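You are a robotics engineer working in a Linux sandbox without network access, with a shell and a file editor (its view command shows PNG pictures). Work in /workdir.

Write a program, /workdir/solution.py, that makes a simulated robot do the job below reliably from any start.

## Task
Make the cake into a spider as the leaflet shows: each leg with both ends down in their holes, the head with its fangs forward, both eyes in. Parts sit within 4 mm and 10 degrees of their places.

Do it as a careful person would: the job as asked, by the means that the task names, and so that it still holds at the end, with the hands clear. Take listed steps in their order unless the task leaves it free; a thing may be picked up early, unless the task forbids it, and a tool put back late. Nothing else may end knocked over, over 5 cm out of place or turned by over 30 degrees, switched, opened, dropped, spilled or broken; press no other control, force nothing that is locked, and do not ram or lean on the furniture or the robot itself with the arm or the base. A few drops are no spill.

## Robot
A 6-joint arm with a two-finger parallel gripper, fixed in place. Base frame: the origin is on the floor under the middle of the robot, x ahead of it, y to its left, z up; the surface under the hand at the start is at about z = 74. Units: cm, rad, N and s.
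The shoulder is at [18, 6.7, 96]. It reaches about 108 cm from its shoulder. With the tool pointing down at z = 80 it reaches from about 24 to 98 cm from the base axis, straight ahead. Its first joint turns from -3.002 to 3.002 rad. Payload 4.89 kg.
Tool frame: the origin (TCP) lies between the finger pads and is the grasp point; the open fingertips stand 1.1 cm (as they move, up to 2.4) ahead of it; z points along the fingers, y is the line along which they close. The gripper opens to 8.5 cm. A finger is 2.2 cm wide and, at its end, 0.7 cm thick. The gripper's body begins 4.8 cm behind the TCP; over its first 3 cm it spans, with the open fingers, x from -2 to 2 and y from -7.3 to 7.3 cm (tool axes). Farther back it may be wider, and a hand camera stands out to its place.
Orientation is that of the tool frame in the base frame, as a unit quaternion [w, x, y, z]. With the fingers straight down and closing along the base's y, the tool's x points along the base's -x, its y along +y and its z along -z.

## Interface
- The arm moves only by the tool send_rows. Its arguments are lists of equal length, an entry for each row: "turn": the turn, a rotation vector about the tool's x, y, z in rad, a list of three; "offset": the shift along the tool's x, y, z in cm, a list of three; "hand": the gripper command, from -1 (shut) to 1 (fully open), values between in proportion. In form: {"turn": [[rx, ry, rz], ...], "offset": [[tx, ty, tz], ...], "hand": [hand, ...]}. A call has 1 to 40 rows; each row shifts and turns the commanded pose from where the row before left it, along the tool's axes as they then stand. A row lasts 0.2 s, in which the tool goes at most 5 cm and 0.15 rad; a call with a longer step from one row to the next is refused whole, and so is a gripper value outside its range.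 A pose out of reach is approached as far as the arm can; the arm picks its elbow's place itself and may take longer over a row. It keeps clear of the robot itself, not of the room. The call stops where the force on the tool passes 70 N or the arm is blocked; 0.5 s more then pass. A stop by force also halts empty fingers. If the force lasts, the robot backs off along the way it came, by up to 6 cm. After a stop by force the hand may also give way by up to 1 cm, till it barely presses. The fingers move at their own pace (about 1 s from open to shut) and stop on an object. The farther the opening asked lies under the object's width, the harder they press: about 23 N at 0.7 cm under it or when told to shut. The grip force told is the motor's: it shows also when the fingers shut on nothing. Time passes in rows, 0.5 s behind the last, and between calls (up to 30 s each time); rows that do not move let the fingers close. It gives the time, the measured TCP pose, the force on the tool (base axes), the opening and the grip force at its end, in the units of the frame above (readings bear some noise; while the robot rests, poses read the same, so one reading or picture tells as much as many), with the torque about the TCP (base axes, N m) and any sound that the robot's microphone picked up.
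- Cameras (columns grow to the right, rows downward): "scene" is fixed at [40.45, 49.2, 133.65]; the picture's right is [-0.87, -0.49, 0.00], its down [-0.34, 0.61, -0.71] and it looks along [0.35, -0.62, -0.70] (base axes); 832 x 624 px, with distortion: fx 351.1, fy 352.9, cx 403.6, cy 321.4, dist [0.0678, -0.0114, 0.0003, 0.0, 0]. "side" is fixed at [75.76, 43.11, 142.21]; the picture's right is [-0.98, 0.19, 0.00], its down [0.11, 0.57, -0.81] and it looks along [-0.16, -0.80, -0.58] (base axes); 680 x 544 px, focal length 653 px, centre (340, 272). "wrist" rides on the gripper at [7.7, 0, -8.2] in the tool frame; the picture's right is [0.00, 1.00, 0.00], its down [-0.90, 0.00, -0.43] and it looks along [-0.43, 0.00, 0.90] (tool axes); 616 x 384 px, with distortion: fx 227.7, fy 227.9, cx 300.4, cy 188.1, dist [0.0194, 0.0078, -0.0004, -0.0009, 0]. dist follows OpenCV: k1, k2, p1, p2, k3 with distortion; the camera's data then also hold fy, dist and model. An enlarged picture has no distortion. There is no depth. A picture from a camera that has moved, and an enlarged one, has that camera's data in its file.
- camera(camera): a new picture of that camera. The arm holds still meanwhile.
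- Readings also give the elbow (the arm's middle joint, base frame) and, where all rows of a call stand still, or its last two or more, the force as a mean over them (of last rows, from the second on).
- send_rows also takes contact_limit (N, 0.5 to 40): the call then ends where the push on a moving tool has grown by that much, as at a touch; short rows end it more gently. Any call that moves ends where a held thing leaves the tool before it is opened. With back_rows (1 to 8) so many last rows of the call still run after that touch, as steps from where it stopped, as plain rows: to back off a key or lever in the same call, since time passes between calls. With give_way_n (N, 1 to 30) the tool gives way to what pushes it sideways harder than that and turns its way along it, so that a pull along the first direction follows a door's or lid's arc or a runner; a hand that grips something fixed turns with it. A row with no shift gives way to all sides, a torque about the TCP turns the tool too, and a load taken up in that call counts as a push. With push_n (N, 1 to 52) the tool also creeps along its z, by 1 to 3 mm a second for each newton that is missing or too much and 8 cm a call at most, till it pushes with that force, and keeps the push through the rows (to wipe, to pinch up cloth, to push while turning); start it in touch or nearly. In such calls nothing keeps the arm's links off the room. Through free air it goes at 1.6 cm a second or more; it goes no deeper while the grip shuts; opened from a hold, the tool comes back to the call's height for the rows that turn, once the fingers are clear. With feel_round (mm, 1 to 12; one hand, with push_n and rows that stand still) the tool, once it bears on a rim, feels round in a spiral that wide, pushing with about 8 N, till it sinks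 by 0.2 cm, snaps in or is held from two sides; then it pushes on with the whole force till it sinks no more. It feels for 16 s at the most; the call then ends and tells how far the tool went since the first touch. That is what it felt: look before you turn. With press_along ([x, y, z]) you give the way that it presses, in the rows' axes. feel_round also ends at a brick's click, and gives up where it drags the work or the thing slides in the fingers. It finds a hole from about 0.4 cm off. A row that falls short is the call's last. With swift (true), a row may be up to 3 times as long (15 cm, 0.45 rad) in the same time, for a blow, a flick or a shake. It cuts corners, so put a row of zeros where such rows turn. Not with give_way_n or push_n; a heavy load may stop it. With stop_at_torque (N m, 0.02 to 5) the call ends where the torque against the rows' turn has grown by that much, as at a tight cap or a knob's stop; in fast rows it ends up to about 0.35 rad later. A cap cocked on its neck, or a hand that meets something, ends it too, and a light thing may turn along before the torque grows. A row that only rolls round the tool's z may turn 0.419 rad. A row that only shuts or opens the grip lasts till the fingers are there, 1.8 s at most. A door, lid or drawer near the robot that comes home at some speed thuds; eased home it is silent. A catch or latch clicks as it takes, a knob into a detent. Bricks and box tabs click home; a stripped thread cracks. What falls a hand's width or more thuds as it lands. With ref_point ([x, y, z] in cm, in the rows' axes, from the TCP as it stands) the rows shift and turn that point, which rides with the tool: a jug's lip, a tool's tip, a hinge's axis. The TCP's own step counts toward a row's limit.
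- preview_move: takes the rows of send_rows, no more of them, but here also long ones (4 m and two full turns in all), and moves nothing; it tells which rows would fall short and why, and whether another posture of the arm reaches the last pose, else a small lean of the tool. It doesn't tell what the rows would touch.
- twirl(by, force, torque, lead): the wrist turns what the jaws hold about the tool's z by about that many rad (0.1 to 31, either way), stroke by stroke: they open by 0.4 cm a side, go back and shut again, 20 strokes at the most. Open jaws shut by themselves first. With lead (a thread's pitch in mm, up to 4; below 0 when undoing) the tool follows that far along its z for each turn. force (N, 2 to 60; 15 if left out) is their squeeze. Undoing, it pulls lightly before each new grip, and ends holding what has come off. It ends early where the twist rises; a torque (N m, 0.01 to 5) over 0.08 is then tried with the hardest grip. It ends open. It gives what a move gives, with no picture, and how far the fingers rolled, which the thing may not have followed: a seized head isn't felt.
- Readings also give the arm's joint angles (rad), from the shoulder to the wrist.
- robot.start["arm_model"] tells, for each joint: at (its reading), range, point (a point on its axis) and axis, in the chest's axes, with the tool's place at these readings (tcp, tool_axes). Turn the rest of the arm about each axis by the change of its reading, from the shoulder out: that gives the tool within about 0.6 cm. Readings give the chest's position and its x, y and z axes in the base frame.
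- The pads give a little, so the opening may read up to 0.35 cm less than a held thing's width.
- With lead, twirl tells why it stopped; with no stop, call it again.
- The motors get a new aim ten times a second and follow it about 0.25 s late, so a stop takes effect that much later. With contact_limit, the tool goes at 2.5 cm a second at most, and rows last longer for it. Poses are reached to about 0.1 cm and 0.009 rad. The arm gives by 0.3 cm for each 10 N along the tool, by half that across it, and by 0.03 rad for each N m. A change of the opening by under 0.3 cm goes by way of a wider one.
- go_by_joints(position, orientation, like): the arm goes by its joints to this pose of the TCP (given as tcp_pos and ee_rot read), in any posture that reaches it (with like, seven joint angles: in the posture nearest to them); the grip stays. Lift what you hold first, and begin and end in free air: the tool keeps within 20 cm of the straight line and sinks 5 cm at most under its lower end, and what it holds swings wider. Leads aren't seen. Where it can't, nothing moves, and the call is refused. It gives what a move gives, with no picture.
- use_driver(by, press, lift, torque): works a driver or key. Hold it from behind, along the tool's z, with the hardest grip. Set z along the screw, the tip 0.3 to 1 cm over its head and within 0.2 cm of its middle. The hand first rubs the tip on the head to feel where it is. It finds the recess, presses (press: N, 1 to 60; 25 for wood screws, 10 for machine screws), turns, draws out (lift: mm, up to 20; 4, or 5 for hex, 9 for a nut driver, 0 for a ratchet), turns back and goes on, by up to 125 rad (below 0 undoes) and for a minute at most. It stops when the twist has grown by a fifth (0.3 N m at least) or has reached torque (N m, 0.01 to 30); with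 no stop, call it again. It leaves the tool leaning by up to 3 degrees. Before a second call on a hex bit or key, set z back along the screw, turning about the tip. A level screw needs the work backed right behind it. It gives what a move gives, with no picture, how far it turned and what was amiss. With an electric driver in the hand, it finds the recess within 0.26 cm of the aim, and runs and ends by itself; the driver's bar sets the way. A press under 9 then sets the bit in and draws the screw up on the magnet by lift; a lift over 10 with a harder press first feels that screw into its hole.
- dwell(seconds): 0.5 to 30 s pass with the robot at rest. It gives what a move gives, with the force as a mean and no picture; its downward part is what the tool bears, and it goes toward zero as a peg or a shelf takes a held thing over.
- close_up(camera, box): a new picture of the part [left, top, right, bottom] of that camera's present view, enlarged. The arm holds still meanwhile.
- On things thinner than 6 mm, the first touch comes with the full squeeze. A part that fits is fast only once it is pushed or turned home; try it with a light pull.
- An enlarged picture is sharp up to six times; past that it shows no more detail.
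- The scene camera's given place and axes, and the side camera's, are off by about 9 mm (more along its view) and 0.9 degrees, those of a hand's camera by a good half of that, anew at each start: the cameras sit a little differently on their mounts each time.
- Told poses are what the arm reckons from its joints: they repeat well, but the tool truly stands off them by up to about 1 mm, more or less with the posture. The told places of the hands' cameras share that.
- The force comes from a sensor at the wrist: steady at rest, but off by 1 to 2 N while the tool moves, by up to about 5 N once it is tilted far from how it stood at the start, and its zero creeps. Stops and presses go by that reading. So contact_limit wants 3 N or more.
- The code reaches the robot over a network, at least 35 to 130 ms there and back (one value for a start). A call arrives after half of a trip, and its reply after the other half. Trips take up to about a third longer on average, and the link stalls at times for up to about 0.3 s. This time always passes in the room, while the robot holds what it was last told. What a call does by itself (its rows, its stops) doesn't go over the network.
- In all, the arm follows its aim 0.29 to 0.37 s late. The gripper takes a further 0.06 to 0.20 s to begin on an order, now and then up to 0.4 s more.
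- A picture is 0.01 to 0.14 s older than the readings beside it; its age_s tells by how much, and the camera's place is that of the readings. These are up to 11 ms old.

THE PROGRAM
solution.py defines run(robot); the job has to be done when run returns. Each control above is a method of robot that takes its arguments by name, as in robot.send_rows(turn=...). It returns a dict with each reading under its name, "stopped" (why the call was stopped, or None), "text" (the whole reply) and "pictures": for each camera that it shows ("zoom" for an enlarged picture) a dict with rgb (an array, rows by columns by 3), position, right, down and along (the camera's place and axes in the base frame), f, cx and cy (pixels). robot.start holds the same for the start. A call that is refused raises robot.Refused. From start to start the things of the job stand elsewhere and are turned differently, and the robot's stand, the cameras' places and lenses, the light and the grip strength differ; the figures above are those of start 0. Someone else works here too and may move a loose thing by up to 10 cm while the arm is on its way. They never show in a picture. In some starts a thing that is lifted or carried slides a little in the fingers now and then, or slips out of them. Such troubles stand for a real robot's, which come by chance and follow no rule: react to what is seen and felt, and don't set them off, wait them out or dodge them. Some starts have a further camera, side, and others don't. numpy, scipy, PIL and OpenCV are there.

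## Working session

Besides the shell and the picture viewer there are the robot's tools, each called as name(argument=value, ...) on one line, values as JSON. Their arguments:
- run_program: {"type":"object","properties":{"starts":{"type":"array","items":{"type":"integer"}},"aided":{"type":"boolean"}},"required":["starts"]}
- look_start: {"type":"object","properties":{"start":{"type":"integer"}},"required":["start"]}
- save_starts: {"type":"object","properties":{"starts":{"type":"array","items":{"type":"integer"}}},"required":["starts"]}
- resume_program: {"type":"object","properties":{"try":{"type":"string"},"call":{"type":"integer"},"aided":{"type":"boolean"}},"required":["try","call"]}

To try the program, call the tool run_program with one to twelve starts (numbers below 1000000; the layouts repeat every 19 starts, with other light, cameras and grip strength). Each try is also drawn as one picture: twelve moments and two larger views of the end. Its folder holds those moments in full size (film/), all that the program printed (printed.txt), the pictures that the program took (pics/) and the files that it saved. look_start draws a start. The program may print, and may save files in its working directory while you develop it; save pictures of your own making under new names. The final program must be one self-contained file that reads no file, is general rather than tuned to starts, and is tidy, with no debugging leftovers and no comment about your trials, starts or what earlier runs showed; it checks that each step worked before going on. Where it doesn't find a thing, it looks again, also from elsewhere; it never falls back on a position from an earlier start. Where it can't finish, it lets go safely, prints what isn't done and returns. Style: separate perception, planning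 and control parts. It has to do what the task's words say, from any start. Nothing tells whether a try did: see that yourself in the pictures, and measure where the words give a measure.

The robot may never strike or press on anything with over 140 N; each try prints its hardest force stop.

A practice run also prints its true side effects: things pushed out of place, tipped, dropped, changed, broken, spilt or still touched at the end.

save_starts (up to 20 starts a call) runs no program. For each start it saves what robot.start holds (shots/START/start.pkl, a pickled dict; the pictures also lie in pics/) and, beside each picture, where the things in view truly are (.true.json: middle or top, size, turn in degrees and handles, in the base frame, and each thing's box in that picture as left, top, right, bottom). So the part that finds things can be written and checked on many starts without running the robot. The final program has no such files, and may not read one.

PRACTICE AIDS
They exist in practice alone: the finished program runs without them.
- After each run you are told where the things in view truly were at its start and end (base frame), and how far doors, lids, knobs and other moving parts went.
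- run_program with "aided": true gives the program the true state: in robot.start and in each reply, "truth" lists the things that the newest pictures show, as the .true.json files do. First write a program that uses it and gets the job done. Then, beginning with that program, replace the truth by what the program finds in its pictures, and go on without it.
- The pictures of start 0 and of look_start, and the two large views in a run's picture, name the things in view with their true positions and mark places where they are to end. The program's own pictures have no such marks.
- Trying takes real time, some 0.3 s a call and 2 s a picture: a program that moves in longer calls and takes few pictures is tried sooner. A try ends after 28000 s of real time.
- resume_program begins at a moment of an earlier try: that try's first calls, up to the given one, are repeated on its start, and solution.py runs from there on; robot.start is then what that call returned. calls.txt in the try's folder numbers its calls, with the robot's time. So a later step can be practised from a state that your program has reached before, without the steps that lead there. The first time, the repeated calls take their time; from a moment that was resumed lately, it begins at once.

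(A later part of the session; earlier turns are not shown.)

```bash
cd /workdir && for f in $(ls src/*.py | head -3); do echo "#### $f"; cat $f; done
```

```text
#### src/00_geometry.py
"""Makes the cake into the spider of the leaflet: eight legs, a head, two eyes.

Lengths are in cm, angles in rad, forces in N. The parts of this file are
geometry, the shapes of the things, perception, planning, control and the job.
"""
from collections import namedtuple
from functools import lru_cache
from itertools import combinations, product

import cv2
import numpy as np
from scipy.ndimage import gaussian_filter1d
from scipy.spatial.transform import Rotation

# =============================================================================
# Geometry
# =============================================================================

X, Y, Z = np.eye(3)


def norm(v):
    return np.linalg.norm(v, axis=-1)


def unit(v):
    return v / np.maximum(norm(v), 1e-9)[..., None]


def turn(rotation_vector):
    return cv2.Rodrigues(np.array(rotation_vector, float))[0]


def turn_vector(matrix):
    return cv2.Rodrigues(np.array(matrix, float))[0].ravel()


def bearing(angle):
    """Level unit vector(s) with this heading."""
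    return np.stack([np.cos(angle), np.sin(angle), np.zeros_like(angle)], axis=-1)


def axes_round(z, x=(0.31, 0.93, 0.17)):
    """Rotation matrix with this z axis and its x axis as near as can be to x."""
    z = unit(np.asarray(z, float))
    y = unit(np.cross(z, x))
    return np.column_stack([np.cross(y, z), y, z])


def angle_between(a, b):
    return np.arccos(np.clip(np.dot(unit(a), unit(b)), -1, 1))


class Pose:
    """A position p and a rotation R. `a @ b` chains poses or maps points."""

    def __init__(self, p=(0, 0, 0), R=np.eye(3)):
        self.p = np.array(p, float)
        self.R = np.array(R, float)

    @staticmethod
    def upright(p, heading):
        return Pose(p, turn(heading * Z))

    def __matmul__(self, other):
        if isinstance(other, Pose):
            return Pose(self @ other.p, self.R @ other.R)
        return np.asarray(other, float) @ self.R.T + self.p

    def inverse(self):
        return Pose(-self.p @ self.R, self.R.T)

    def shifted(self, shift):
        return Pose(self.p + shift, self.R)

    def nudged(self, step):
        """The pose after a shift and a turn (six numbers) in its own axes."""
        return self @ Pose(step[:3], turn(step[3:]))

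    def step_to(self, other):
        """The six numbers that nudge this pose onto the other."""
        change = self.inverse() @ other
        return np.concatenate([change.p, turn_vector(change.R)])

    @property
    def heading(self):
        return np.arctan2(self.R[1, 0], self.R[0, 0])

    @property
    def tilt(self):
        return angle_between(self.R[:, 2], Z)


# A box of these half sizes, grown by `radius` sideways and by `fillet` all round.
Solid = namedtuple("Solid", "pose half radius fillet dark", defaults=(0.0, 0.0, False))


def box(low, high):
    low, high = np.array(low, float), np.array(high, float)
    return Solid(Pose((low + high) / 2), np.abs(high - low) / 2)


def cylinder(radius, bottom, top):
    return Solid(Pose((bottom + top) / 2 * Z), (top - bottom) / 2 * Z, radius)


def ball(centre, radius):
    return Solid(Pose(centre), np.zeros(3), 0.0, radius)


def rod(a, b, radius):
    return Solid(Pose((a + b) / 2, axes_round(b - a)), norm(b - a) / 2 * Z, 0.0, radius)


def chocolate(*solids):
    return [solid._replace(dark=True) for solid in solids]


def moved(pose, solids):
    return [solid._replace(pose=pose @ solid.pose) for solid in solids]


class Space:
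    """Tells how far points are from a set of solids."""

    def __init__(self, solids):
        solids = list(solids) or [ball(-1e4 * Z, 0.0)]
        self.axes = np.hstack([s.pose.R for s in solids])
        self.origins = np.hstack([s.pose.p @ s.pose.R for s in solids])
        self.half = np.array([s.half for s in solids])
        self.radius = np.array([s.radius for s in solids])
        self.fillet = np.array([s.fillet for s in solids])

    def distance(self, points):
        local = (points @ self.axes - self.origins).reshape(len(points), len(self.half), 3)
        out = np.abs(local) - self.half
        across = np.hypot(np.maximum(out[..., 0], 0), np.maximum(out[..., 1], 0))
        across += np.minimum(np.maximum(out[..., 0], out[..., 1]), 0) - self.radius
        apart = np.hypot(np.maximum(across, 0), np.maximum(out[..., 2], 0))
        return (apart + np.minimum(np.maximum(across, out[..., 2]), 0) - self.fillet).min(axis=1)

    def hides(self, points, eye, skip=0.1):
        """Which of the points lie behind a solid, seen from the eye; the first `skip` does not count."""
        ways, ranges = unit(eye - points), norm(eye - points)
        gone = np.full(len(points), skip)
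        hidden = np.zeros(len(points), bool)
        for _ in range(20):
            going = np.flatnonzero(~hidden & (gone < np.minimum(ranges, 20)))
            if not len(going):
                break
            free = self.distance(points[going] + gone[going, None] * ways[going])
            hidden[going] = free < 0
            gone[going] += np.maximum(free, 0.3)
        return hidden

#### src/10_shapes.py

# =============================================================================
# Shapes: what the things measure, and how they look to a camera at `eye`
# =============================================================================

TABLE_HEIGHT = 74.0

# A part's `grip` is the opening that holds it lightly: the parts are soft, and the
# gripper crushes them when it is asked to close much farther.

# Edge points with outward normals, the colour that falls off along the normals,
# and the widest search in which the edge is not mistaken for a neighbour.
Edge = namedtuple("Edge", "points normals colour reach", defaults=(np.inf,))

# A small spot of some colour, seen from the side that it faces (0: from all sides).
Mark = namedtuple("Mark", "point facing colour")


def spaced(count):
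    return (np.arange(count) + 0.5) / count


def crease(points, tangents, outward, eye):
    normals = unit(np.cross(points - eye, tangents))
    return points, normals * np.sign(np.sum(normals * outward, axis=1))[:, None]


def rim(centre, radius, count, eye):
    """A level circle."""
    outward = bearing(2 * np.pi * spaced(count))
    return crease(centre + radius * outward, np.cross(Z, outward), outward, eye)


def oblong(centre, half_x, half_y, corner, gap, eye):
    """The straight stretches of a level rectangle, a point every `gap`."""
    points, outward = [], []
    for out, near, far in ((X, half_x, half_y), (-X, half_x, half_y),
                           (Y, half_y, half_x), (-Y, half_y, half_x)):
        steps = (2 * spaced(int(2 * (far - corner) / gap) + 1) - 1) * (far - corner)
        points += [centre + near * out + step * np.cross(Z, out) for step in steps]
        outward += [out] * len(steps)
    return crease(np.array(points), np.cross(Z, outward), np.array(outward), eye)


def far_side(points, normals, eye):
    """Those points of a solid's top edge that stand out against the background."""
    keep = np.sum((normals * (eye - points))[:, :2], axis=1) < 0
    return points[keep], normals[keep]


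def rod_sides(a, b, radius, count, eye):
    along = unit(b - a)
    toward = eye - a - along * np.dot(eye - a, along)
    sine = min(radius / norm(toward), 1.0)
    side = np.sqrt(1 - sine ** 2) * np.cross(along, unit(toward))
    normals = np.repeat([sine * unit(toward) + side, sine * unit(toward) - side], count, axis=0)
    return a + np.tile(spaced(count), 2)[:, None] * (b - a) + radius * normals, normals


def rod_end(centre, radius, count, eye):
    """The lower end of an upright rod, on the side toward the camera."""
    way = eye - centre
    outward = bearing(np.arctan2(way[1], way[0]) + np.linspace(-0.7, 0.7, count))
    return crease(centre + radius * outward, np.cross(Z, outward), outward - Z, eye)


def ball_outline(centre, radius, count, eye):
    sine = radius / norm(eye - centre)
    normals = np.sqrt(1 - sine ** 2) * bearing(2 * np.pi * spaced(count)) + sine * Z
    normals = normals @ axes_round(eye - centre).T
    return centre + radius * normals, normals


def lathe_outline(profile, count, eye):
    """The outline of a convex body turned about z from (radius, height) pairs."""
    body = np.vstack([r * bearing(2 * np.pi * spaced(72)) + z * Z for r, z in profile])
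    axes = axes_round(-eye)
    seen = (body - eye) @ axes
    flat = seen / seen[:, 2:]
    hull = cv2.convexHull(np.float32(100 * flat[:, :2]), returnPoints=False).ravel()
    corners = body[np.append(hull, hull[0])]
    lengths = np.append(0, np.cumsum(norm(np.diff(flat[np.append(hull, hull[0])], axis=0))))
    at = spaced(count) * lengths[-1]
    points = np.column_stack([np.interp(at, lengths, column) for column in corners.T])
    tangents = np.diff(corners, axis=0)[np.searchsorted(lengths, at) - 1]
    return crease(points, tangents, points - unit(eye) * (points @ unit(eye))[:, None], eye)


class BoardShape:
    """The cake on its board. Origin: the middle of the cake's top; x points forward."""
    name = "cake board"
    height = 6.2
    slab_middle = np.array([-1.2, 0.0, -4.5])
    slab_half = (10.92, 14.93)
    slot = np.array([4.0, 0.0, 0.0])
    hip_radius = 5.3
    leg_headings = {"short leg": np.radians([114, 86, -114, -86]),
                    "long leg": np.radians([142, 58, -142, -58])}
    solids = [*chocolate(cylinder(6.5, -4.4, 0.0), ball((-2.2, 0, -0.5), 3.1)),
              Solid(Pose((-1.2, 0, -5.4)), np.array([8.0, 12.0, 0.8]), 3.0)]

    def edges(self, eye):
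        slab = oblong(self.slab_middle, *self.slab_half, 3.0, 1.0, eye)
        edges = [Edge(*far_side(*slab, eye), "orange"),
                 Edge(*far_side(*rim(-0.12 * Z, 6.54, 80, eye), eye), "dark"),
                 Edge(*oblong(self.slot - 0.09 * Z, 0.46, 0.74, 0.15, 0.2, eye), "dark", 0.3)]
        for leg in (SHORT_LEG, LONG_LEG):
            for out in bearing(self.leg_headings[leg.name]):
                hip, foot = self.hip_radius * out, (self.hip_radius + leg.span) * out
                edges += [Edge(*rim(hip - 0.09 * Z, 0.51, 10, eye), "dark", 0.3),
                          Edge(*rim(foot - 4.6 * Z, 0.49, 10, eye), "dull", 0.5)]
        return edges


class LegShape:
    """An arch from hip to foot. Origin: the knee ball; x points to the foot's side."""
    radius, grip = 0.83, 1.58
    thickness = 0.415
    peg = 1.1

    def __init__(self, name, colour, span, knee_out, knee_up):
        self.name, self.colour, self.span = name, colour, span
        self.standing = BoardShape.height + knee_up
        self.hip = np.array([-knee_out, 0.0, -knee_up])
        self.elbow = self.hip + 1.37 * Z
        self.ankle = self.hip + span * X - 0.7 * Z
        self.foot = self.hip + span * X - 5.4 * Z
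        self.tips = np.array([self.hip - self.peg * Z, self.foot])
        self.bones = [(self.tips[0] + 0.4 * Z, self.elbow), (self.elbow, 0 * Z),
                      (0 * Z, self.ankle), (self.ankle, self.foot + 0.4 * Z)]
        collar = moved(Pose(self.hip), [cylinder(0.78, 0.0, 0.4)])
        self.solids = [ball(0 * Z, self.radius), *chocolate(*(rod(a, b, self.thickness) for a, b in self.bones), *collar)]
        self.marks = [Mark(a + share * (b - a), 0 * Z, "dark") for a, b in self.bones
                      for share in spaced(int(norm(b - a))) if norm(a + share * (b - a)) > 1.2]

    def edges(self, eye):
        def sides(a, b, skip_a, skip_b, count):
            way = unit(b - a)
            return Edge(*rod_sides(a + skip_a * way, b - skip_b * way, self.thickness, count, eye), "chocolate")
        return [Edge(*ball_outline(0 * Z, self.radius, 28, eye), self.colour),
                sides(self.elbow, 0 * Z, 0.3, 1.0, 10),
                sides(0 * Z, self.ankle, 1.0, 0.2, 14),
                sides(self.ankle, self.foot, 0.2, 0.3, 10),
                Edge(*rod_end(self.foot + 0.15 * Z, 0.4, 22, eye), "toe")]


class HeadShape:
    """A disc on a flat peg. Origin: the middle of the disc; x points to the fangs."""
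    name, colour, radius, grip = "head", "dark", 2.47, 4.66
    bottom, peg, standing = -1.2, 1.5, 2.7
    profile = [(1.75, -1.2), (2.465, -0.73), (2.465, 0.95), (2.42, 1.1)]
    sockets = np.array([[0.2, 1.15, 1.1], [0.2, -1.15, 1.1]])
    fangs = 2.52 * bearing(np.array([0.25, -0.25])) + 0.1 * Z
    tips = np.array([[0.0, 0.0, -2.7]])
    solids = [*chocolate(cylinder(2.46, -0.73, 1.05), cylinder(1.7, -1.2, 0)), box((-0.4, -0.65, -2.7), (0.4, 0.65, 0))]
    marks = [*(Mark(socket, Z, "dark") for socket in sockets),
             *(Mark(fang, unit(fang), "white") for fang in fangs), Mark(-2.2 * Z, -Z, "white")]

    def edges(self, eye):
        edges = [Edge(*lathe_outline(self.profile, 60, eye), "chocolate")]
        for socket in self.sockets:
            if unit(eye - socket)[2] > 0.45:
                edges.append(Edge(*rim(socket - 0.04 * Z, 0.355, 14, eye), "black", 0.3))
        for fang in self.fangs:
            if unit(eye - fang) @ unit(fang) > 0.1:
                outward = np.repeat([np.cross(Z, unit(fang)), np.cross(unit(fang), Z)], 4, axis=0)
                slopes = Z + 0.28 * outward
                points = fang + 0.235 * outward + np.tile([-0.4, -0.2, 0.0, 0.2], 2)[:, None] * slopes
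                edges.append(Edge(*crease(points, slopes, outward, eye), "white", 0.3))
        return edges


class EyeShape:
    """A bead on a thin peg. Origin: the middle of the bead; z points to the pupil."""
    name, colour, radius, grip = "eye", "white", 0.95, 1.795
    bottom, peg, standing = -0.92, 1.2, 2.12
    profile = [(0.63, -0.75), (0.95, -0.44), (0.95, 0.4), (0.85, 0.61), (0.58, 0.84)]
    tips = np.array([[0.0, 0.0, -2.1]])
    solids = [Solid(Pose(), 0.28 * Z, 0.42, 0.5), cylinder(0.3, -2.1, 0)]
    marks = [Mark(0.92 * Z, Z, "dark"), Mark(-1.5 * Z, -0.3 * Z, "white")]

    def edges(self, eye):
        points, normals = lathe_outline(self.profile, 36, eye)
        aside = np.abs(points @ unit(np.cross(Z, eye)))
        free = (aside > np.where(points[:, 2] < 0, 0.3, 0.55)) | (unit(eye)[2] > 0.88)    # of peg and pupil
        pupil, outward = rim(0.9 * Z, 0.505, 24, eye)
        on_white = unit(pupil) @ unit(eye) > 0.45
        return [Edge(points[free], normals[free], "white"),
                Edge(*rod_sides(-1.85 * Z, -1.0 * Z, 0.3, 5, eye), "white", 0.5),
                Edge(*rod_end(-2.07 * Z, 0.26, 6, eye), "white", 0.5),
                Edge(pupil[on_white], outward[on_white], "black", 0.5)]


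class StandShape:
    """The wooden topper stand. Origin: the middle of its top."""
    name, height, half = "topper stand", 2.3, (3.0, 7.5)
    solids = [Solid(Pose(-1.15 * Z), np.array([2.0, 6.5, 1.15]), 1.0)]

    def edges(self, eye):
        return [Edge(*far_side(*oblong(0 * Z, *self.half, 1.0, 0.4, eye), eye), "wood")]


class BlockShape:
    """One leg's stretch of a drying block. Origin: its hip hole; x points to the foot hole."""
    name = "drying block"
    solids = [box((-1.6, -2.4, -6.2), (1.6, 2.4, 0.0)), box((1.6, -2.4, -6.2), (9.0, 2.4, -4.4)),
              box((9.0, -2.4, -6.2), (9.6, 2.4, -5.3))]


BOARD, HEAD, EYE, STAND, BLOCK = BoardShape(), HeadShape(), EyeShape(), StandShape(), BlockShape()
SHORT_LEG = LegShape("short leg", "purple", 5.7, 3.17, 3.52)
LONG_LEG = LegShape("long leg", "green", 7.3, 4.05, 4.62)


def fingertip(opening):
    """How far the fingertips stand ahead of the TCP."""
    return np.sqrt(5.75 ** 2 - (opening / 2 - 0.55) ** 2) - 3.3


def finger_boxes(opening):
    """The fingers and their linkage, in the tool frame."""
    tip, half = fingertip(opening), opening / 2
    span = max(half + 3.2, 6.4)
    boxes = [box((-2, -span, -9.5), (2, span, tip - 6))]
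    for near, far, thick, wide in ((0, 0.6, 0.9, 1.1), (0.6, 3.6, 1.45, 1.1), (3.6, 6, 3.2, 1.95)):
        boxes += [box((-wide, side * half, tip - far), (wide, side * (half + thick), tip - near))
                  for side in (1, -1)]
    return boxes


HAND_BOXES = [box((-3.8, -3.8, -20), (3.8, 3.8, -6.5)), box((3.8, -1.4, -11.5), (10, 1.4, -7.4)),
              box((-6, -1.5, -13), (-3.8, 1.5, -7.5))]

#### src/20_view.py

# =============================================================================
# Perception: pictures, and fitting shapes to them
# =============================================================================

# For each colour of an edge: the weights of red, green and blue, and the least contrast that counts.
COLOURS = {"dark": ((-1, 0, 0), 4), "chocolate": ((-1, 0, 0), 9), "toe": ((-0.7, -0.7, -0.7), 35),
           "black": ((-0.7, -0.7, -0.7), 10), "white": ((0, 0, 1), 10), "orange": ((1, 0, -1), 4),
           "dull": ((-1, 0, 1), 4), "green": ((-0.5, 1, -0.5), 4), "purple": ((0.2, -1, 0.8), 4), "wood": ((0, 1, 0), 4)}


class Thing:
    """A shape at a pose. `squash` is how the fingers deform it, in its own axes."""

    def __init__(self, shape, pose, squash=np.eye(3)):
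        self.shape, self.pose, self.squash = shape, pose, squash

    @property
    def solids(self):
        return moved(self.pose, self.shape.solids)


class Mount:
    """How a camera truly sits, against where it is said to be."""

    def __init__(self):
        self.error = Pose()


class View:
    """A picture without distortion, with its camera's pose and the fingers masked."""

    def __init__(self, picture, mount, tool=None, opening=None):
        self.rgb, self.mount = picture["rgb"], mount
        self.size = np.array(self.rgb.shape[1::-1])
        self.focal = np.array([picture["f"], picture.get("fy", picture["f"])])
        self.centre = np.array([picture["cx"], picture["cy"]]) - 0.5
        axes = np.column_stack([picture[key] for key in ("right", "down", "along")])
        self.told = Pose(picture["position"], turn(turn_vector(axes)))
        self.layers = {}
        self.clear = np.ones(self.rgb.shape[:2], np.uint8)
        if "dist" in picture:
            lens = np.array([[self.focal[0], 0, self.centre[0]], [0, self.focal[1], self.centre[1]], Z])
            self.rgb = cv2.undistort(self.rgb, lens, np.array(picture["dist"]))
            self.clear = cv2.undistort(255 * self.clear, lens, np.array(picture["dist"])) // 255
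        if tool is not None:
            for part in moved(tool, finger_boxes(opening)):
                corners = self.project(part.pose @ (np.array(list(product((-1, 1), repeat=3))) * part.half))
                cv2.fillConvexPoly(self.clear, cv2.convexHull(np.int32(corners)), 0)

    @property
    def pose(self):
        return self.told @ self.mount.error

    def project(self, points):
        seen = self.pose.inverse() @ points
        return seen[..., :2] / np.maximum(seen[..., 2:], 0.1) * self.focal + self.centre

    def ray(self, pixel):
        return unit(self.pose.R @ np.append((pixel - self.centre) / self.focal, 1))

    def scale(self, point):
        """Pixels per cm at this point."""
        return self.focal[0] / max((self.pose.inverse() @ point)[2], 0.1)

    def tolerance(self, point):
        """How far off an edge at this point may be and still be the one looked for."""
        return 0.05 + 0.6 / self.scale(point)

    def layer(self, colour):
        if colour not in self.layers:
            self.layers[colour] = cv2.GaussianBlur(self.rgb @ np.float32(COLOURS[colour][0]), (0, 0), 0.8)
        return self.layers[colour]

    def shows(self, points):
        return look_up(self.clear, self.project(points)) > 0


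def look_up(image, pixels):
    """The image's values at these pixel positions, 0 outside it."""
    grid = np.float32(pixels).reshape(-1, pixels.shape[-2] if pixels.ndim > 2 else 1, 2)
    return cv2.remap(image, grid, None, cv2.INTER_LINEAR).reshape(pixels.shape[:-1] + image.shape[2:])


def edge_offsets(view, edge, reach):
    """How far along its normal each point has the picture's edge; nan where it has none."""
    start = view.project(edge.points)
    stride = (view.project(edge.points + 0.01 * edge.normals) - start) / 0.01
    step = max(0.6 / norm(stride).mean(), reach / 14)
    count = max(int(reach / step), 3)
    shifts = np.arange(-count - 3, count + 4) * step
    pixels = np.clip(start[:, None] + shifts[:, None] * stride[:, None], 0, view.size - 1)
    falls = -4 * gaussian_filter1d(look_up(view.layer(edge.colour), pixels), 1.3, axis=1, order=1)
    falls[look_up(view.clear, pixels) == 0] = 0
    before, here, after = falls[:, 2:-4], falls[:, 3:-3], falls[:, 4:-2]
    nearness = np.exp(-np.linspace(-1, 1, 2 * count + 1) ** 2)
    strength = np.where((here >= before) & (here > after) & (here > COLOURS[edge.colour][1]), here * nearness, 0)
    best = np.arange(len(start)), strength.argmax(axis=1)
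    bend = np.minimum(before[best] - 2 * here[best] + after[best], -1e-6)
    offsets = shifts[best[1] + 3] + 0.5 * step * (before[best] - after[best]) / bend
    return np.where(strength[best] > 0, offsets, np.nan)


def measure_edges(thing, view, reach, blockers):
    """Points, normals and offsets of those edges of the thing that the view should show."""
    unsquash = np.linalg.inv(thing.squash)
    eye = unsquash @ (thing.pose.inverse() @ view.pose.p)
    edges = [edge for edge in thing.shape.edges(eye) if reach <= edge.reach]
    points, normals = np.vstack([e.points for e in edges]), np.vstack([e.normals for e in edges])
    colours = np.concatenate([[e.colour] * len(e.points) for e in edges])
    shown = ~Space(thing.shape.solids).hides(points + 0.1 * normals, eye, 0.5)
    points, normals = thing.pose @ (points @ thing.squash), unit(normals @ unsquash) @ thing.pose.R.T
    beside = points + 0.1 * normals
    shown &= view.shows(points)
    shown[shown] = ~Space(blockers).hides(beside[shown], view.pose.p)
    dim = shown & np.isin(colours, ("chocolate", "toe"))    # these are lost against other chocolate
    backdrop = Space(solid for solid in blockers if solid.dark)
    shown[dim] = ~backdrop.hides(beside[dim], 2 * beside[dim] - view.pose.p)
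    offsets = np.full(len(points), np.nan)
    for colour in set(colours[shown]):
        group = shown & (colours == colour)
        offsets[group] = edge_offsets(view, Edge(points[group], normals[group], colour), reach)
    return points[shown], normals[shown], offsets[shown]


def leverage(pose, points, normals):
    """How far each of the six nudges of a pose moves the points along their normals."""
    return np.hstack([normals @ pose.R, np.cross(points - pose.p, normals) @ pose.R])


def fit(thing, views, spread, reaches, blockers=(), mount_spread=None, axes=None):
    """Moves the thing till its edges lie on those of the pictures.

    `spread` says how far its pose may be off along and about its own axes, or these
    `axes`; `reaches` how far each round searches. With `mount_spread`, the camera's mount
    is corrected too. Gives the share of the edge points that were found where they belong.
    """
    mount, guess = views[0].mount, thing.pose
    stiffness = np.diag(np.concatenate([spread, [1e-6] * 6 if mount_spread is None else mount_spread]) ** -2.0)
    if axes is not None:
        change = np.kron(np.eye(4), axes.T @ guess.R)
        stiffness = change.T @ stiffness @ change
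    for reach in reaches:
        rows, offsets = [], []
        for view in views:
            points, normals, found = measure_edges(thing, view, reach, blockers)
            rows.append(np.hstack([leverage(thing.pose, points, normals), -leverage(view.pose, points, normals)]))
            offsets.append(found)
        rows, offsets = np.vstack(rows), np.concatenate(offsets)
        expected, found = len(offsets), ~np.isnan(offsets)
        rows, offsets = rows[found], offsets[found]
        astray = np.concatenate([guess.step_to(thing.pose), np.zeros(6)])
        step = np.zeros(12)
        for width in reach * np.array([0.6, 0.4, 0.3, 0.2, 0.2, 0.2]):
            weights = 1 / (1 + ((rows @ step - offsets) / width) ** 2) / max(reach / 3, 0.08) ** 2
            step = np.linalg.solve((rows.T * weights) @ rows + stiffness,
                                   (rows.T * weights) @ offsets - stiffness @ astray)
        thing.pose = thing.pose.nudged(step[:6])
        mount.error = mount.error.nudged(step[6:])
    tolerance = np.mean([view.tolerance(thing.pose.p) for view in views])
    return np.sum(np.abs(rows @ step - offsets) < tolerance) / max(expected, 20)


def level(shift, heading):
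    """The spread of a thing that stands upright at a known height."""
    return np.array([shift, shift, 0.02, 0.001, 0.001, heading])


def from_above(view, image, middle, half, cell):
    """The image as it falls on a level square round `middle`; rows run along y."""
    steps = np.arange(-half, half + cell / 2, cell)
    grid = middle + steps[None, :, None] * X + steps[:, None, None] * Y
    return look_up(image * view.clear, view.project(grid)), grid


def match_oblong(chart, grid, half_x, half_y, margin):
    """Pose and score of the rectangle that best has high values inside and low ones round it."""
    cell = grid[0, 1, 0] - grid[0, 0, 0]
    steps = cell * np.arange(-(count := int((np.hypot(half_x, half_y) + margin) / cell)), count + 1)
    plane = steps[None, :, None] * X + steps[:, None, None] * Y
    best = (None, -np.inf)
    for heading in np.pi * spaced(45):
        out = (np.abs(plane @ turn(heading * Z))[..., :2] - (half_x, half_y)).max(axis=-1)
        inside, around = out < 0, (out >= 0) & (out < margin)
        stencil = np.float32(inside / inside.sum() - around / around.sum())
        scores = cv2.filter2D(chart, -1, stencil, borderType=cv2.BORDER_CONSTANT)
        if scores.max() > best[1]:
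            best = (Pose.upright(grid[np.unravel_index(scores.argmax(), scores.shape)], heading), scores.max())
    return best


def spot_board(view, middle):
    """The board's rough pose, facing the robot, and how well the orange slab matches."""
    red, _, blue = np.float32(view.rgb).transpose(2, 0, 1)
    orange = np.clip(((red - blue) / (red + blue + 30) - 0.45) / 0.12, -1, 1)
    orange[red < 70] = 0
    slab_height = TABLE_HEIGHT + BOARD.height + BOARD.slab_middle[2]
    chart, grid = from_above(view, orange, np.append(middle[:2], slab_height), 60, 0.6)
    slab, score = match_oblong(chart, grid, *BOARD.slab_half, 2.5)
    if slab.R[:, 0] @ slab.p > 0:
        slab = slab @ Pose.upright(0 * Z, np.pi)
    return slab @ Pose(-BOARD.slab_middle), score
```

```bash
cd /workdir && for f in src/30_find.py src/35_scene.py src/40_kinematics.py; do echo "#### $f"; cat $f; done
```

```text
#### src/30_find.py

def tint(view, colour):
    """An image, in ratios of brightness, in which things of this colour stand out."""
    red, green, blue = np.log(np.float32(view.rgb) + 10).transpose(2, 0, 1)
    if colour == "green":
        return np.maximum(green - np.maximum(red, blue), 0.05)
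    if colour == "purple":
        return np.maximum(np.minimum(blue, red + 0.5) - green, 0.15)
    return np.minimum(green, blue) if colour == "white" else -red


def disc(diameter):
    return cv2.getStructuringElement(cv2.MORPH_ELLIPSE, (int(diameter) | 1,) * 2)


def round_spots(view, shape, near):
    """Rays to round spots with the shape's colour and size, each with its roundness."""
    shrink = min(1.0, 10 / (shape.radius * view.scale(near)))
    radius = shrink * shape.radius * view.scale(near)
    image = cv2.resize(tint(view, shape.colour), None, fx=shrink, fy=shrink, interpolation=cv2.INTER_AREA)
    image = cv2.morphologyEx(image, cv2.MORPH_CLOSE, disc((1.3 if shape is EYE else 0.3) * radius))
    image = cv2.morphologyEx(image, cv2.MORPH_OPEN, disc(0.8 * radius))
    slopes = np.gradient(cv2.GaussianBlur(image, (0, 0), 0.15 * radius))
    softening = np.hypot(*slopes) + 0.25 / radius
    offsets = np.mgrid[-16:17, -16:17] + 1e-6
    ring = np.exp(-((np.hypot(*offsets) / radius - 1.05) / 0.25) ** 2)
    roundness = -sum(cv2.filter2D(slope / softening, -1, offset / np.hypot(*offsets) * ring / ring.sum())
                     for slope, offset in zip(slopes, offsets))
    roundness *= np.clip((image - np.median(image)) / (0.25 if isinstance(shape, LegShape) else 0.55), 0, 1)
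    peaks = np.argwhere((roundness == cv2.dilate(roundness, disc(2 * radius))) & (roundness > 0.35))
    pixels = (peaks[:, ::-1] + 0.5) / shrink - 0.5
    return [(view.ray(pixel), roundness[tuple(peak)]) for peak, pixel in zip(peaks, pixels)
            if view.clear[int(pixel[1]), int(pixel[0])]]


def crossing(origins, rays):
    """The point nearest to all rays, and its distance from each."""
    across = np.eye(3) - rays[:, :, None] * rays[:, None, :]
    point = np.linalg.solve(across.sum(axis=0) + 1e-9 * np.eye(3), np.einsum("nij,nj->i", across, origins))
    return point, norm(np.cross(point - origins, rays))


def sightings(shape, views, targets):
    """Places over the table where several views agree on a spot like the shape, best first."""
    spots = [(index, *spot) for index, (view, near) in enumerate(zip(views, targets))
             for spot in round_spots(view, shape, near)]
    if not spots:
        return []
    sources, rays, roundness = (np.array(column) for column in zip(*spots))
    origins = np.array([views[index].pose.p for index in sources])
    slack = 0.35 + 0.15 * shape.radius
    groups = []
    for pair in map(list, combinations(range(len(spots)), 2)):
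        if sources[pair[0]] != sources[pair[1]] and angle_between(*rays[pair]) > 0.12:
            point, misses = crossing(origins[pair], rays[pair])
            if misses.max() < slack and 0 < point[2] - TABLE_HEIGHT < 12.5:
                members = np.flatnonzero(norm(np.cross(point - origins, rays)) < 1.5 * slack)
                groups.append((np.sum(roundness[members] - 0.3), members))
    found, used = [], set()
    for score, members in sorted(groups, key=lambda group: -group[0]):
        if used.isdisjoint(members):
            used.update(members)
            found.append((crossing(origins[members], rays[members])[0], score))
    return found


def mark_scores(shape, centre, rotations, views):
    """How well the shape's marks meet small spots of their colour, for each rotation."""
    scores = np.zeros(len(rotations))
    for view, mark in product(views, shape.marks):
        key = (mark.colour, "spots")
        if key not in view.layers:
            scale = view.scale(centre)
            spots = cv2.morphologyEx(cv2.GaussianBlur(tint(view, mark.colour), (0, 0), 1.0),
                                     cv2.MORPH_TOPHAT, disc(1.5 * scale))
            view.layers[key] = (cv2.GaussianBlur(np.minimum(spots, 1.2), (0, 0), 0.2 * scale) - 0.15) * view.clear
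        facing = rotations @ mark.facing @ unit(view.pose.p - centre) + 1 - norm(mark.facing)
        scores += np.clip(3 * facing, 0, 1) * look_up(view.layers[key], view.project(centre + rotations @ mark.point))
    lowest = centre[2] + (rotations[:, 2] @ shape.tips.T).min(axis=1)
    return scores - 10 * np.maximum(TABLE_HEIGHT - 0.3 - lowest, 0)


def patch_middle(shape, centre, views):
    """The middle of the patch of the shape's colour that the views show round this point."""
    rays = []
    for view in views:
        image = cv2.GaussianBlur(tint(view, shape.colour), (0, 0), 1.5)
        pixels = np.dstack(np.indices(image.shape)[::-1])
        out = norm(pixels - view.project(centre)) / (shape.radius * view.scale(centre))
        if not (out < 0.5).any():
            return centre
        cut = 0.6 * np.percentile(image[out < 0.8], 70) + 0.4 * np.median(image[(out > 1.3) & (out < 1.8)])
        patch = (out < 1.7) & (image > cut)
        hull = cv2.moments(cv2.convexHull(np.int32(pixels[patch]))) if patch.any() else {"m00": 0}
        if not hull["m00"]:
            return centre
        rays.append(view.ray(np.array([hull["m10"], hull["m01"]]) / hull["m00"]))
    return crossing(np.array([view.pose.p for view in views]), np.array(rays))[0]


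def likely_turns(shape, centre, views):
    """The three rotations, unlike each other, in which the shape's marks best meet the views."""
    chance = np.random.default_rng(0)
    turns = Rotation.from_quat(chance.normal(size=(12000, 4)))
    for wobble in (0.08, 0.03, 0.0):
        order = np.argsort(-mark_scores(shape, centre, turns.as_matrix(), views))
        turns = turns[np.repeat(order[:300], 10 if wobble else 1)]
        turns = Rotation.from_rotvec(chance.normal(0, wobble, (len(turns), 3))) * turns
    turns, best = turns.as_matrix(), []
    while len(turns) and len(best) < 3:
        best.append(turns[0])
        points = turns @ np.transpose([mark.point for mark in shape.marks])
        turns = turns[np.linalg.norm(points - points[0], axis=1).max(axis=1) > 0.8]
    return best


def recognise(shape, centre, views, blockers=()):
    """The pose, turned any way, in which the shape best fits the views; and how well."""
    fits = []
    for middle in [centre, patch_middle(shape, centre, views)] if shape is HEAD else [centre]:
        for rotation in likely_turns(shape, middle, views):
            thing = Thing(shape, Pose(middle, rotation))
            fits.append((thing, fit(thing, views, [0.5] * 3 + [0.3] * 3, (0.6, 0.4, 0.3, 0.2, 0.15), blockers)))
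            if fits[-1][1] > 0.9:
                return fits[-1]
    return max(fits, key=lambda pair: pair[1])


def spot_stand(views, middle, others):
    """The topper stand near `middle`, or None: a pale oblong that is none of the other solids."""
    total, count = 0, 0
    for view in views:
        red, green, blue = np.log(np.float32(view.rgb) + 10).transpose(2, 0, 1)
        warm = red - blue > 0.25
        pale = np.clip(green - np.median(green[warm]), 0, 0.4) / 0.4 * warm * (red - green < 0.45)
        chart, grid = from_above(view, pale, np.append(middle[:2], TABLE_HEIGHT + STAND.height), 36, 0.3)
        total, count = total + chart, count + view.shows(grid)
    chart = total / np.maximum(count, 1)
    chart[Space(others).distance(grid.reshape(-1, 3)).reshape(chart.shape) < 0.8] = 0
    pose, score = match_oblong(np.float32(chart), grid, *STAND.half, 1.2)
    stand = Thing(STAND, pose)
    return stand if score > 0.3 and fit(stand, views, level(1.0, 0.1), (1.0, 0.5, 0.3), others) > 0.5 else None


Match = namedtuple("Match", "pose quality score travel")


def frame_round(part, place=None):
    """Middle and radius of a picture that shows the part, and its place too."""
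    ends = np.vstack([0 * Z, part.shape.tips])
    points = part.pose @ ends if place is None else np.vstack([part.pose @ ends, place @ part.shape.tips])
    middle = (points.min(axis=0) + points.max(axis=0)) / 2
    return middle, max(norm(points - middle).max(), part.shape.radius) + 1.5


def fit_in_hand(part, view, tool, blockers, closely):
    """Fits a held part, which may have slid between the pads and swung about the line through them.

    The part is only taken to have moved where the picture clearly says so; small moves
    count only when looking `closely`, which needs a plain background.
    """
    across, expected = tool.R[:, 1], part.pose
    axes = axes_round(Z - across * across[2], np.cross(across, Z))
    ends = np.vstack([0 * Z, part.shape.tips])

    def attempt(slide, swing):
        part.pose = Pose(expected.p + slide * axes[:, 2], turn(swing * across) @ expected.R)
        fit(part, [view], [0.06, 0.1, 0.15, 0.03, 0.06, 0.03], (0.4, 0.3, 0.2, 0.12), blockers, axes=axes)
        offsets = measure_edges(part, view, 0.12, blockers)[2]
        found = np.sum(np.abs(offsets) < view.tolerance(part.pose.p))
        travel = norm(part.pose @ ends - expected @ ends).max()
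        return Match(part.pose, found / max(len(offsets), 20), found - 3 * travel, travel)

    best = near = attempt(0, 0)
    if near.quality < (0.85 if closely else 0.55):
        slides, swings = (0, -0.4, 0.4, -0.8, 0.8, 1.3), (0, -0.1, 0.1, -0.2, 0.2, -0.35, 0.35, -0.55, 0.55)
        far = max((attempt(*guess) for guess in product(slides, swings)), key=lambda match: match.score)
        if far.score > 1.1 * near.score + 6:
            best = far
    part.pose = best.pose if best is not near or closely and (best.quality > 0.8 or best.travel > 0.3) else expected
    return best.quality
#### src/35_scene.py

# A place for a part: its pose is given in the frame of the thing that carries it.
Seat = namedtuple("Seat", "label shape carrier pose")


def leaflet_seats():
    """The places of all parts, in the order of the leaflet."""
    seats = []
    for leg in (SHORT_LEG, LONG_LEG):
        for heading in BOARD.leg_headings[leg.name]:
            side = "left" if heading > 0 else "right"
            end = "front" if abs(heading) < np.pi / 2 else "rear"
            pose = Pose.upright(0 * Z, heading) @ Pose(BOARD.hip_radius * X - leg.hip)
            seats.append(Seat(f"{end} {side} {leg.name}", leg, "board", pose))
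    seats.append(Seat("head", HEAD, "board", Pose(BOARD.slot - HEAD.bottom * Z)))
    for side, socket in zip(("left", "right"), HEAD.sockets):
        seats.append(Seat(f"{side} eye", EYE, "head", Pose(socket - EYE.bottom * Z)))
    return seats


def misfit(shape, pose, place):
    """Distance and angle between a part and its place; an eye may spin freely."""
    step = place.step_to(pose)
    return norm(step[:3]), angle_between(pose.R[:, 2], place.R[:, 2]) if shape is EYE else norm(step[3:])


class Scene:
    """What is known to be on the table."""

    def __init__(self, board):
        self.board = board
        self.seats = leaflet_seats()
        self.fitted = {}
        self.loose = []
        self.blocks = []
        self.stand = None
        self.table_height = board.pose.p[2] - BOARD.height
        self.table = box((-300, -300, 0), (300, 300, self.table_height))
        self.station = board.pose @ Pose(-BOARD.height * Z)
        leaflet = Solid(Pose((-26.0, -4.0, 13.0), turn(-0.63 * Y)), np.array([1.0, 28.0, 18.0]))
        self.leaflet = moved(self.station, [leaflet, box((-60, -32, 0), (-25, 24, 14))])

    def carrier(self, seat):
        return self.board if seat.carrier == "board" else self.fitted[seat.carrier]

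    def place(self, seat):
        return self.carrier(seat).pose @ seat.pose

    def open_seats(self, shape=None):
        return [seat for seat in self.seats if seat.label not in self.fitted and shape in (None, seat.shape)]

    def sits(self, seat, part):
        distance, angle = misfit(seat.shape, part.pose, self.place(seat))
        return distance < 0.35 and angle < 0.15

    def unfit(self, seat):
        """Counts the seat as open again, and the seats on its part too."""
        for other in self.seats:
            if seat.label in (other.label, other.carrier):
                self.fitted.pop(other.label, None)

    def move_board(self, pose):
        """Sets the board's pose, and takes along what is fitted to it."""
        change = pose @ self.board.pose.inverse()
        for thing in (self.board, *self.fitted.values()):
            thing.pose = change @ thing.pose

    def solids(self, *without):
        things = (self.board, self.stand, *self.fitted.values(), *self.loose, *self.blocks)
        return [solid for thing in things if thing is not None and thing not in without for solid in thing.solids]

    def room(self, point, *without):
        """Everything near this point that the hand must keep off."""
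        near = [solid for solid in self.solids(*without) if norm(solid.pose.p - point) < 26 + norm(solid.half)]
        return Space([*near, *self.leaflet, self.table])

    def may_hold_part(self, point):
        """False inside the cake, on the leaflet and at a part that is already fitted."""
        return (Space(self.board.solids + self.leaflet).distance(point[None])[0] > 0.3
                and (self.station.inverse() @ point)[0] > -26
                and all(norm(point - part.pose.p) > 1.2 * part.shape.radius for part in self.fitted.values()))

    def stands(self, part):
        """Whether the part is upright: a leg in a pair of holes, another part on the table."""
        return part.pose.tilt < 0.09 and abs(part.pose.p[2] - self.table_height - part.shape.standing) < 0.35

    def rests(self, part):
        """Whether something could be holding the part up."""
        support = Space([*self.solids(part), self.table])
        gaps = support.distance(part.pose @ np.vstack([0 * Z, part.shape.tips]))
        return self.stands(part) or min(gaps[0] - part.shape.radius, *gaps[1:]) < 1.0

    def set_straight(self, part):
        """Takes the noise out of a standing part's pose, and notes the drying block under a leg."""
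        if self.stands(part):
            height = self.table_height + part.shape.standing
            part.pose = Pose.upright(np.append(part.pose.p[:2], height), part.pose.heading)
            if isinstance(part.shape, LegShape) and norm(part.pose.p - self.board.pose.p) > 15:
                pose = part.pose @ Pose(part.shape.hip)
                self.blocks = [block for block in self.blocks if norm(block.pose.p - pose.p) > 3]
                self.blocks.append(Thing(BLOCK, pose))
        elif part.shape is EYE:
            part.pose = Pose(part.pose.p, axes_round(part.pose.R[:, 2], Z + 1e-3 * X))

    def take_stock(self, views, targets, ignored):
        """Finds the loose parts, the drying blocks and the stand in views of the whole table."""
        known, self.loose = self.loose, []
        for shape in (SHORT_LEG, LONG_LEG, HEAD, EYE):
            if shape is HEAD:
                self.stand = spot_stand(views, self.station @ (25 * Y), self.solids(self.stand))
            wanted = len(self.open_seats(shape))
            earlier = [part for part in known if part.shape is shape]
            ranked = self.candidates(shape, earlier, views, targets, ignored) if wanted else []
            for rank, part in sorted(ranked, key=lambda pair: -pair[0])[:wanted]:
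                if rank > 0.55:
                    self.set_straight(part)
                    self.loose.append(part)

    def candidates(self, shape, earlier, views, targets, ignored):
        """Things that may be parts of this shape, each with a rank."""
        def showing(point):
            return [view for view in views if view.shows(point[None])[0]]

        ranked, blockers = [], self.solids(self.stand)
        for part in earlier:
            again, near = Thing(shape, part.pose), showing(part.pose.p)
            quality = fit(again, near, [0.3] * 3 + [0.05] * 3, (0.5, 0.3, 0.15), blockers) if near else 0.6
            if quality > 0.55:
                ranked.append((quality + 0.5 * bool(near), again))
        for point, score in sightings(shape, views, targets)[:14]:
            if (self.may_hold_part(point) and all(norm(point - other) > 2 for other in ignored)
                    and all(norm(point - part.pose.p) > 1.5 * shape.radius for _, part in ranked)):
                part, quality = recognise(shape, point, showing(point) or views, blockers)
                if self.rests(part):
                    ranked.append((quality + 0.5 * min(score, 1.0), part))
        return ranked
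#### src/40_kinematics.py

# =============================================================================
# Planning: reach, clearance, routes, viewpoints and grasps
# =============================================================================

class Kinematics:
    """The arm's joints, from the model given at the start."""
    LEAST_ELBOW_BEND = 0.4

    def __init__(self, start):
        model = start["arm_model"]
        chest = Pose(start["chest position"], np.transpose(start["chest axes"]))
        self.used = norm(np.array(model["axis"])) > 0.5
        self.home = np.array(model["at"])[self.used]
        self.points = chest @ np.array(model["point"])[self.used]
        self.axes = unit(np.array(model["axis"])[self.used]) @ chest.R.T
        self.tool = chest @ Pose(model["tcp"], turn(turn_vector(np.transpose(model["tool_axes"]))))
        self.low, self.high = np.array(model["range"])[self.used].T + [[0.04], [-0.04]]
        self.low[2] = self.LEAST_ELBOW_BEND
        self.low[4] = 0.3

    def forward(self, joints):
        """The tool's pose, and a point and the direction of each joint's axis."""
        motion, points, axes = Pose(), [], []
        for point, axis, change in zip(self.points, self.axes, joints - self.home):
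            points.append(motion @ point)
            axes.append(motion.R @ axis)
            rotation = turn(change * axis)
            motion = motion @ Pose(point - rotation @ point, rotation)
        return motion @ self.tool, np.array(points), np.array(axes)

    def solve(self, goal, seed=None):
        """Joint angles for this tool pose in the arm's usual posture, or None."""
        joints = (self.home if seed is None else seed).copy()
        for _ in range(25):
            tool, points, axes = self.forward(joints)
            error = np.append(goal.p - tool.p, 30 * turn_vector(goal.R @ tool.R.T))
            if norm(error) < 0.005:
                joints[5] = (joints[5] + np.pi) % (2 * np.pi) - np.pi
                return joints if np.all((self.low < joints) & (joints < self.high)) else None
            effect = np.hstack([np.cross(axes, tool.p - points), 30 * axes])
            step = np.linalg.solve(effect @ effect.T + np.eye(6), effect @ error)
            joints += step / max(1, np.abs(step[:5]).max() / 0.5)
            joints[2] = max(joints[2], self.LEAST_ELBOW_BEND / 2)
        return None

    def within_reach(self, pose):
        """The pose, drawn toward the robot and turned as little as needed to be reached."""
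        inward = -unit(pose.p * (1, 1, 0))
        for pull, spin in product(np.arange(0, 40, 1.5), (0, 0.3)):
            nearer = pose.shifted(pull * inward).nudged([0, 0, 0, 0, 0, spin])
            if self.solve(nearer) is not None:
                return nearer
        return None

    def between(self, start, goal, shares):
        """Poses along the straight line, turning the way that the wrist can."""
        if norm(start.step_to(goal)[3:]) > 0.05:
            first, last = self.solve(start), self.solve(goal)
            if first is not None and last is not None:
                return [Pose(start.p + s * (goal.p - start.p), self.forward(first + s * (last - first))[0].R)
                        for s in shares]
        return [start.nudged(s * start.step_to(goal)) for s in shares]


def tool_down(heading, lean=0.0):
    """Fingers down and the camera toward `heading`; with lean, the wrist tips that way too."""
    return axes_round(-Z, bearing(heading)) @ turn(-lean * Y)


def viewpoint(camera, target, heading, slant, distance, lean=0.0):
    """The tool pose that puts the hand camera `slant` off the vertical over the target."""
    eye = target + distance * (np.sin(slant) * bearing(heading) + np.cos(slant) * Z)
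    rotation = tool_down(heading, lean)
    return Pose(eye - rotation @ camera.p, rotation)
```

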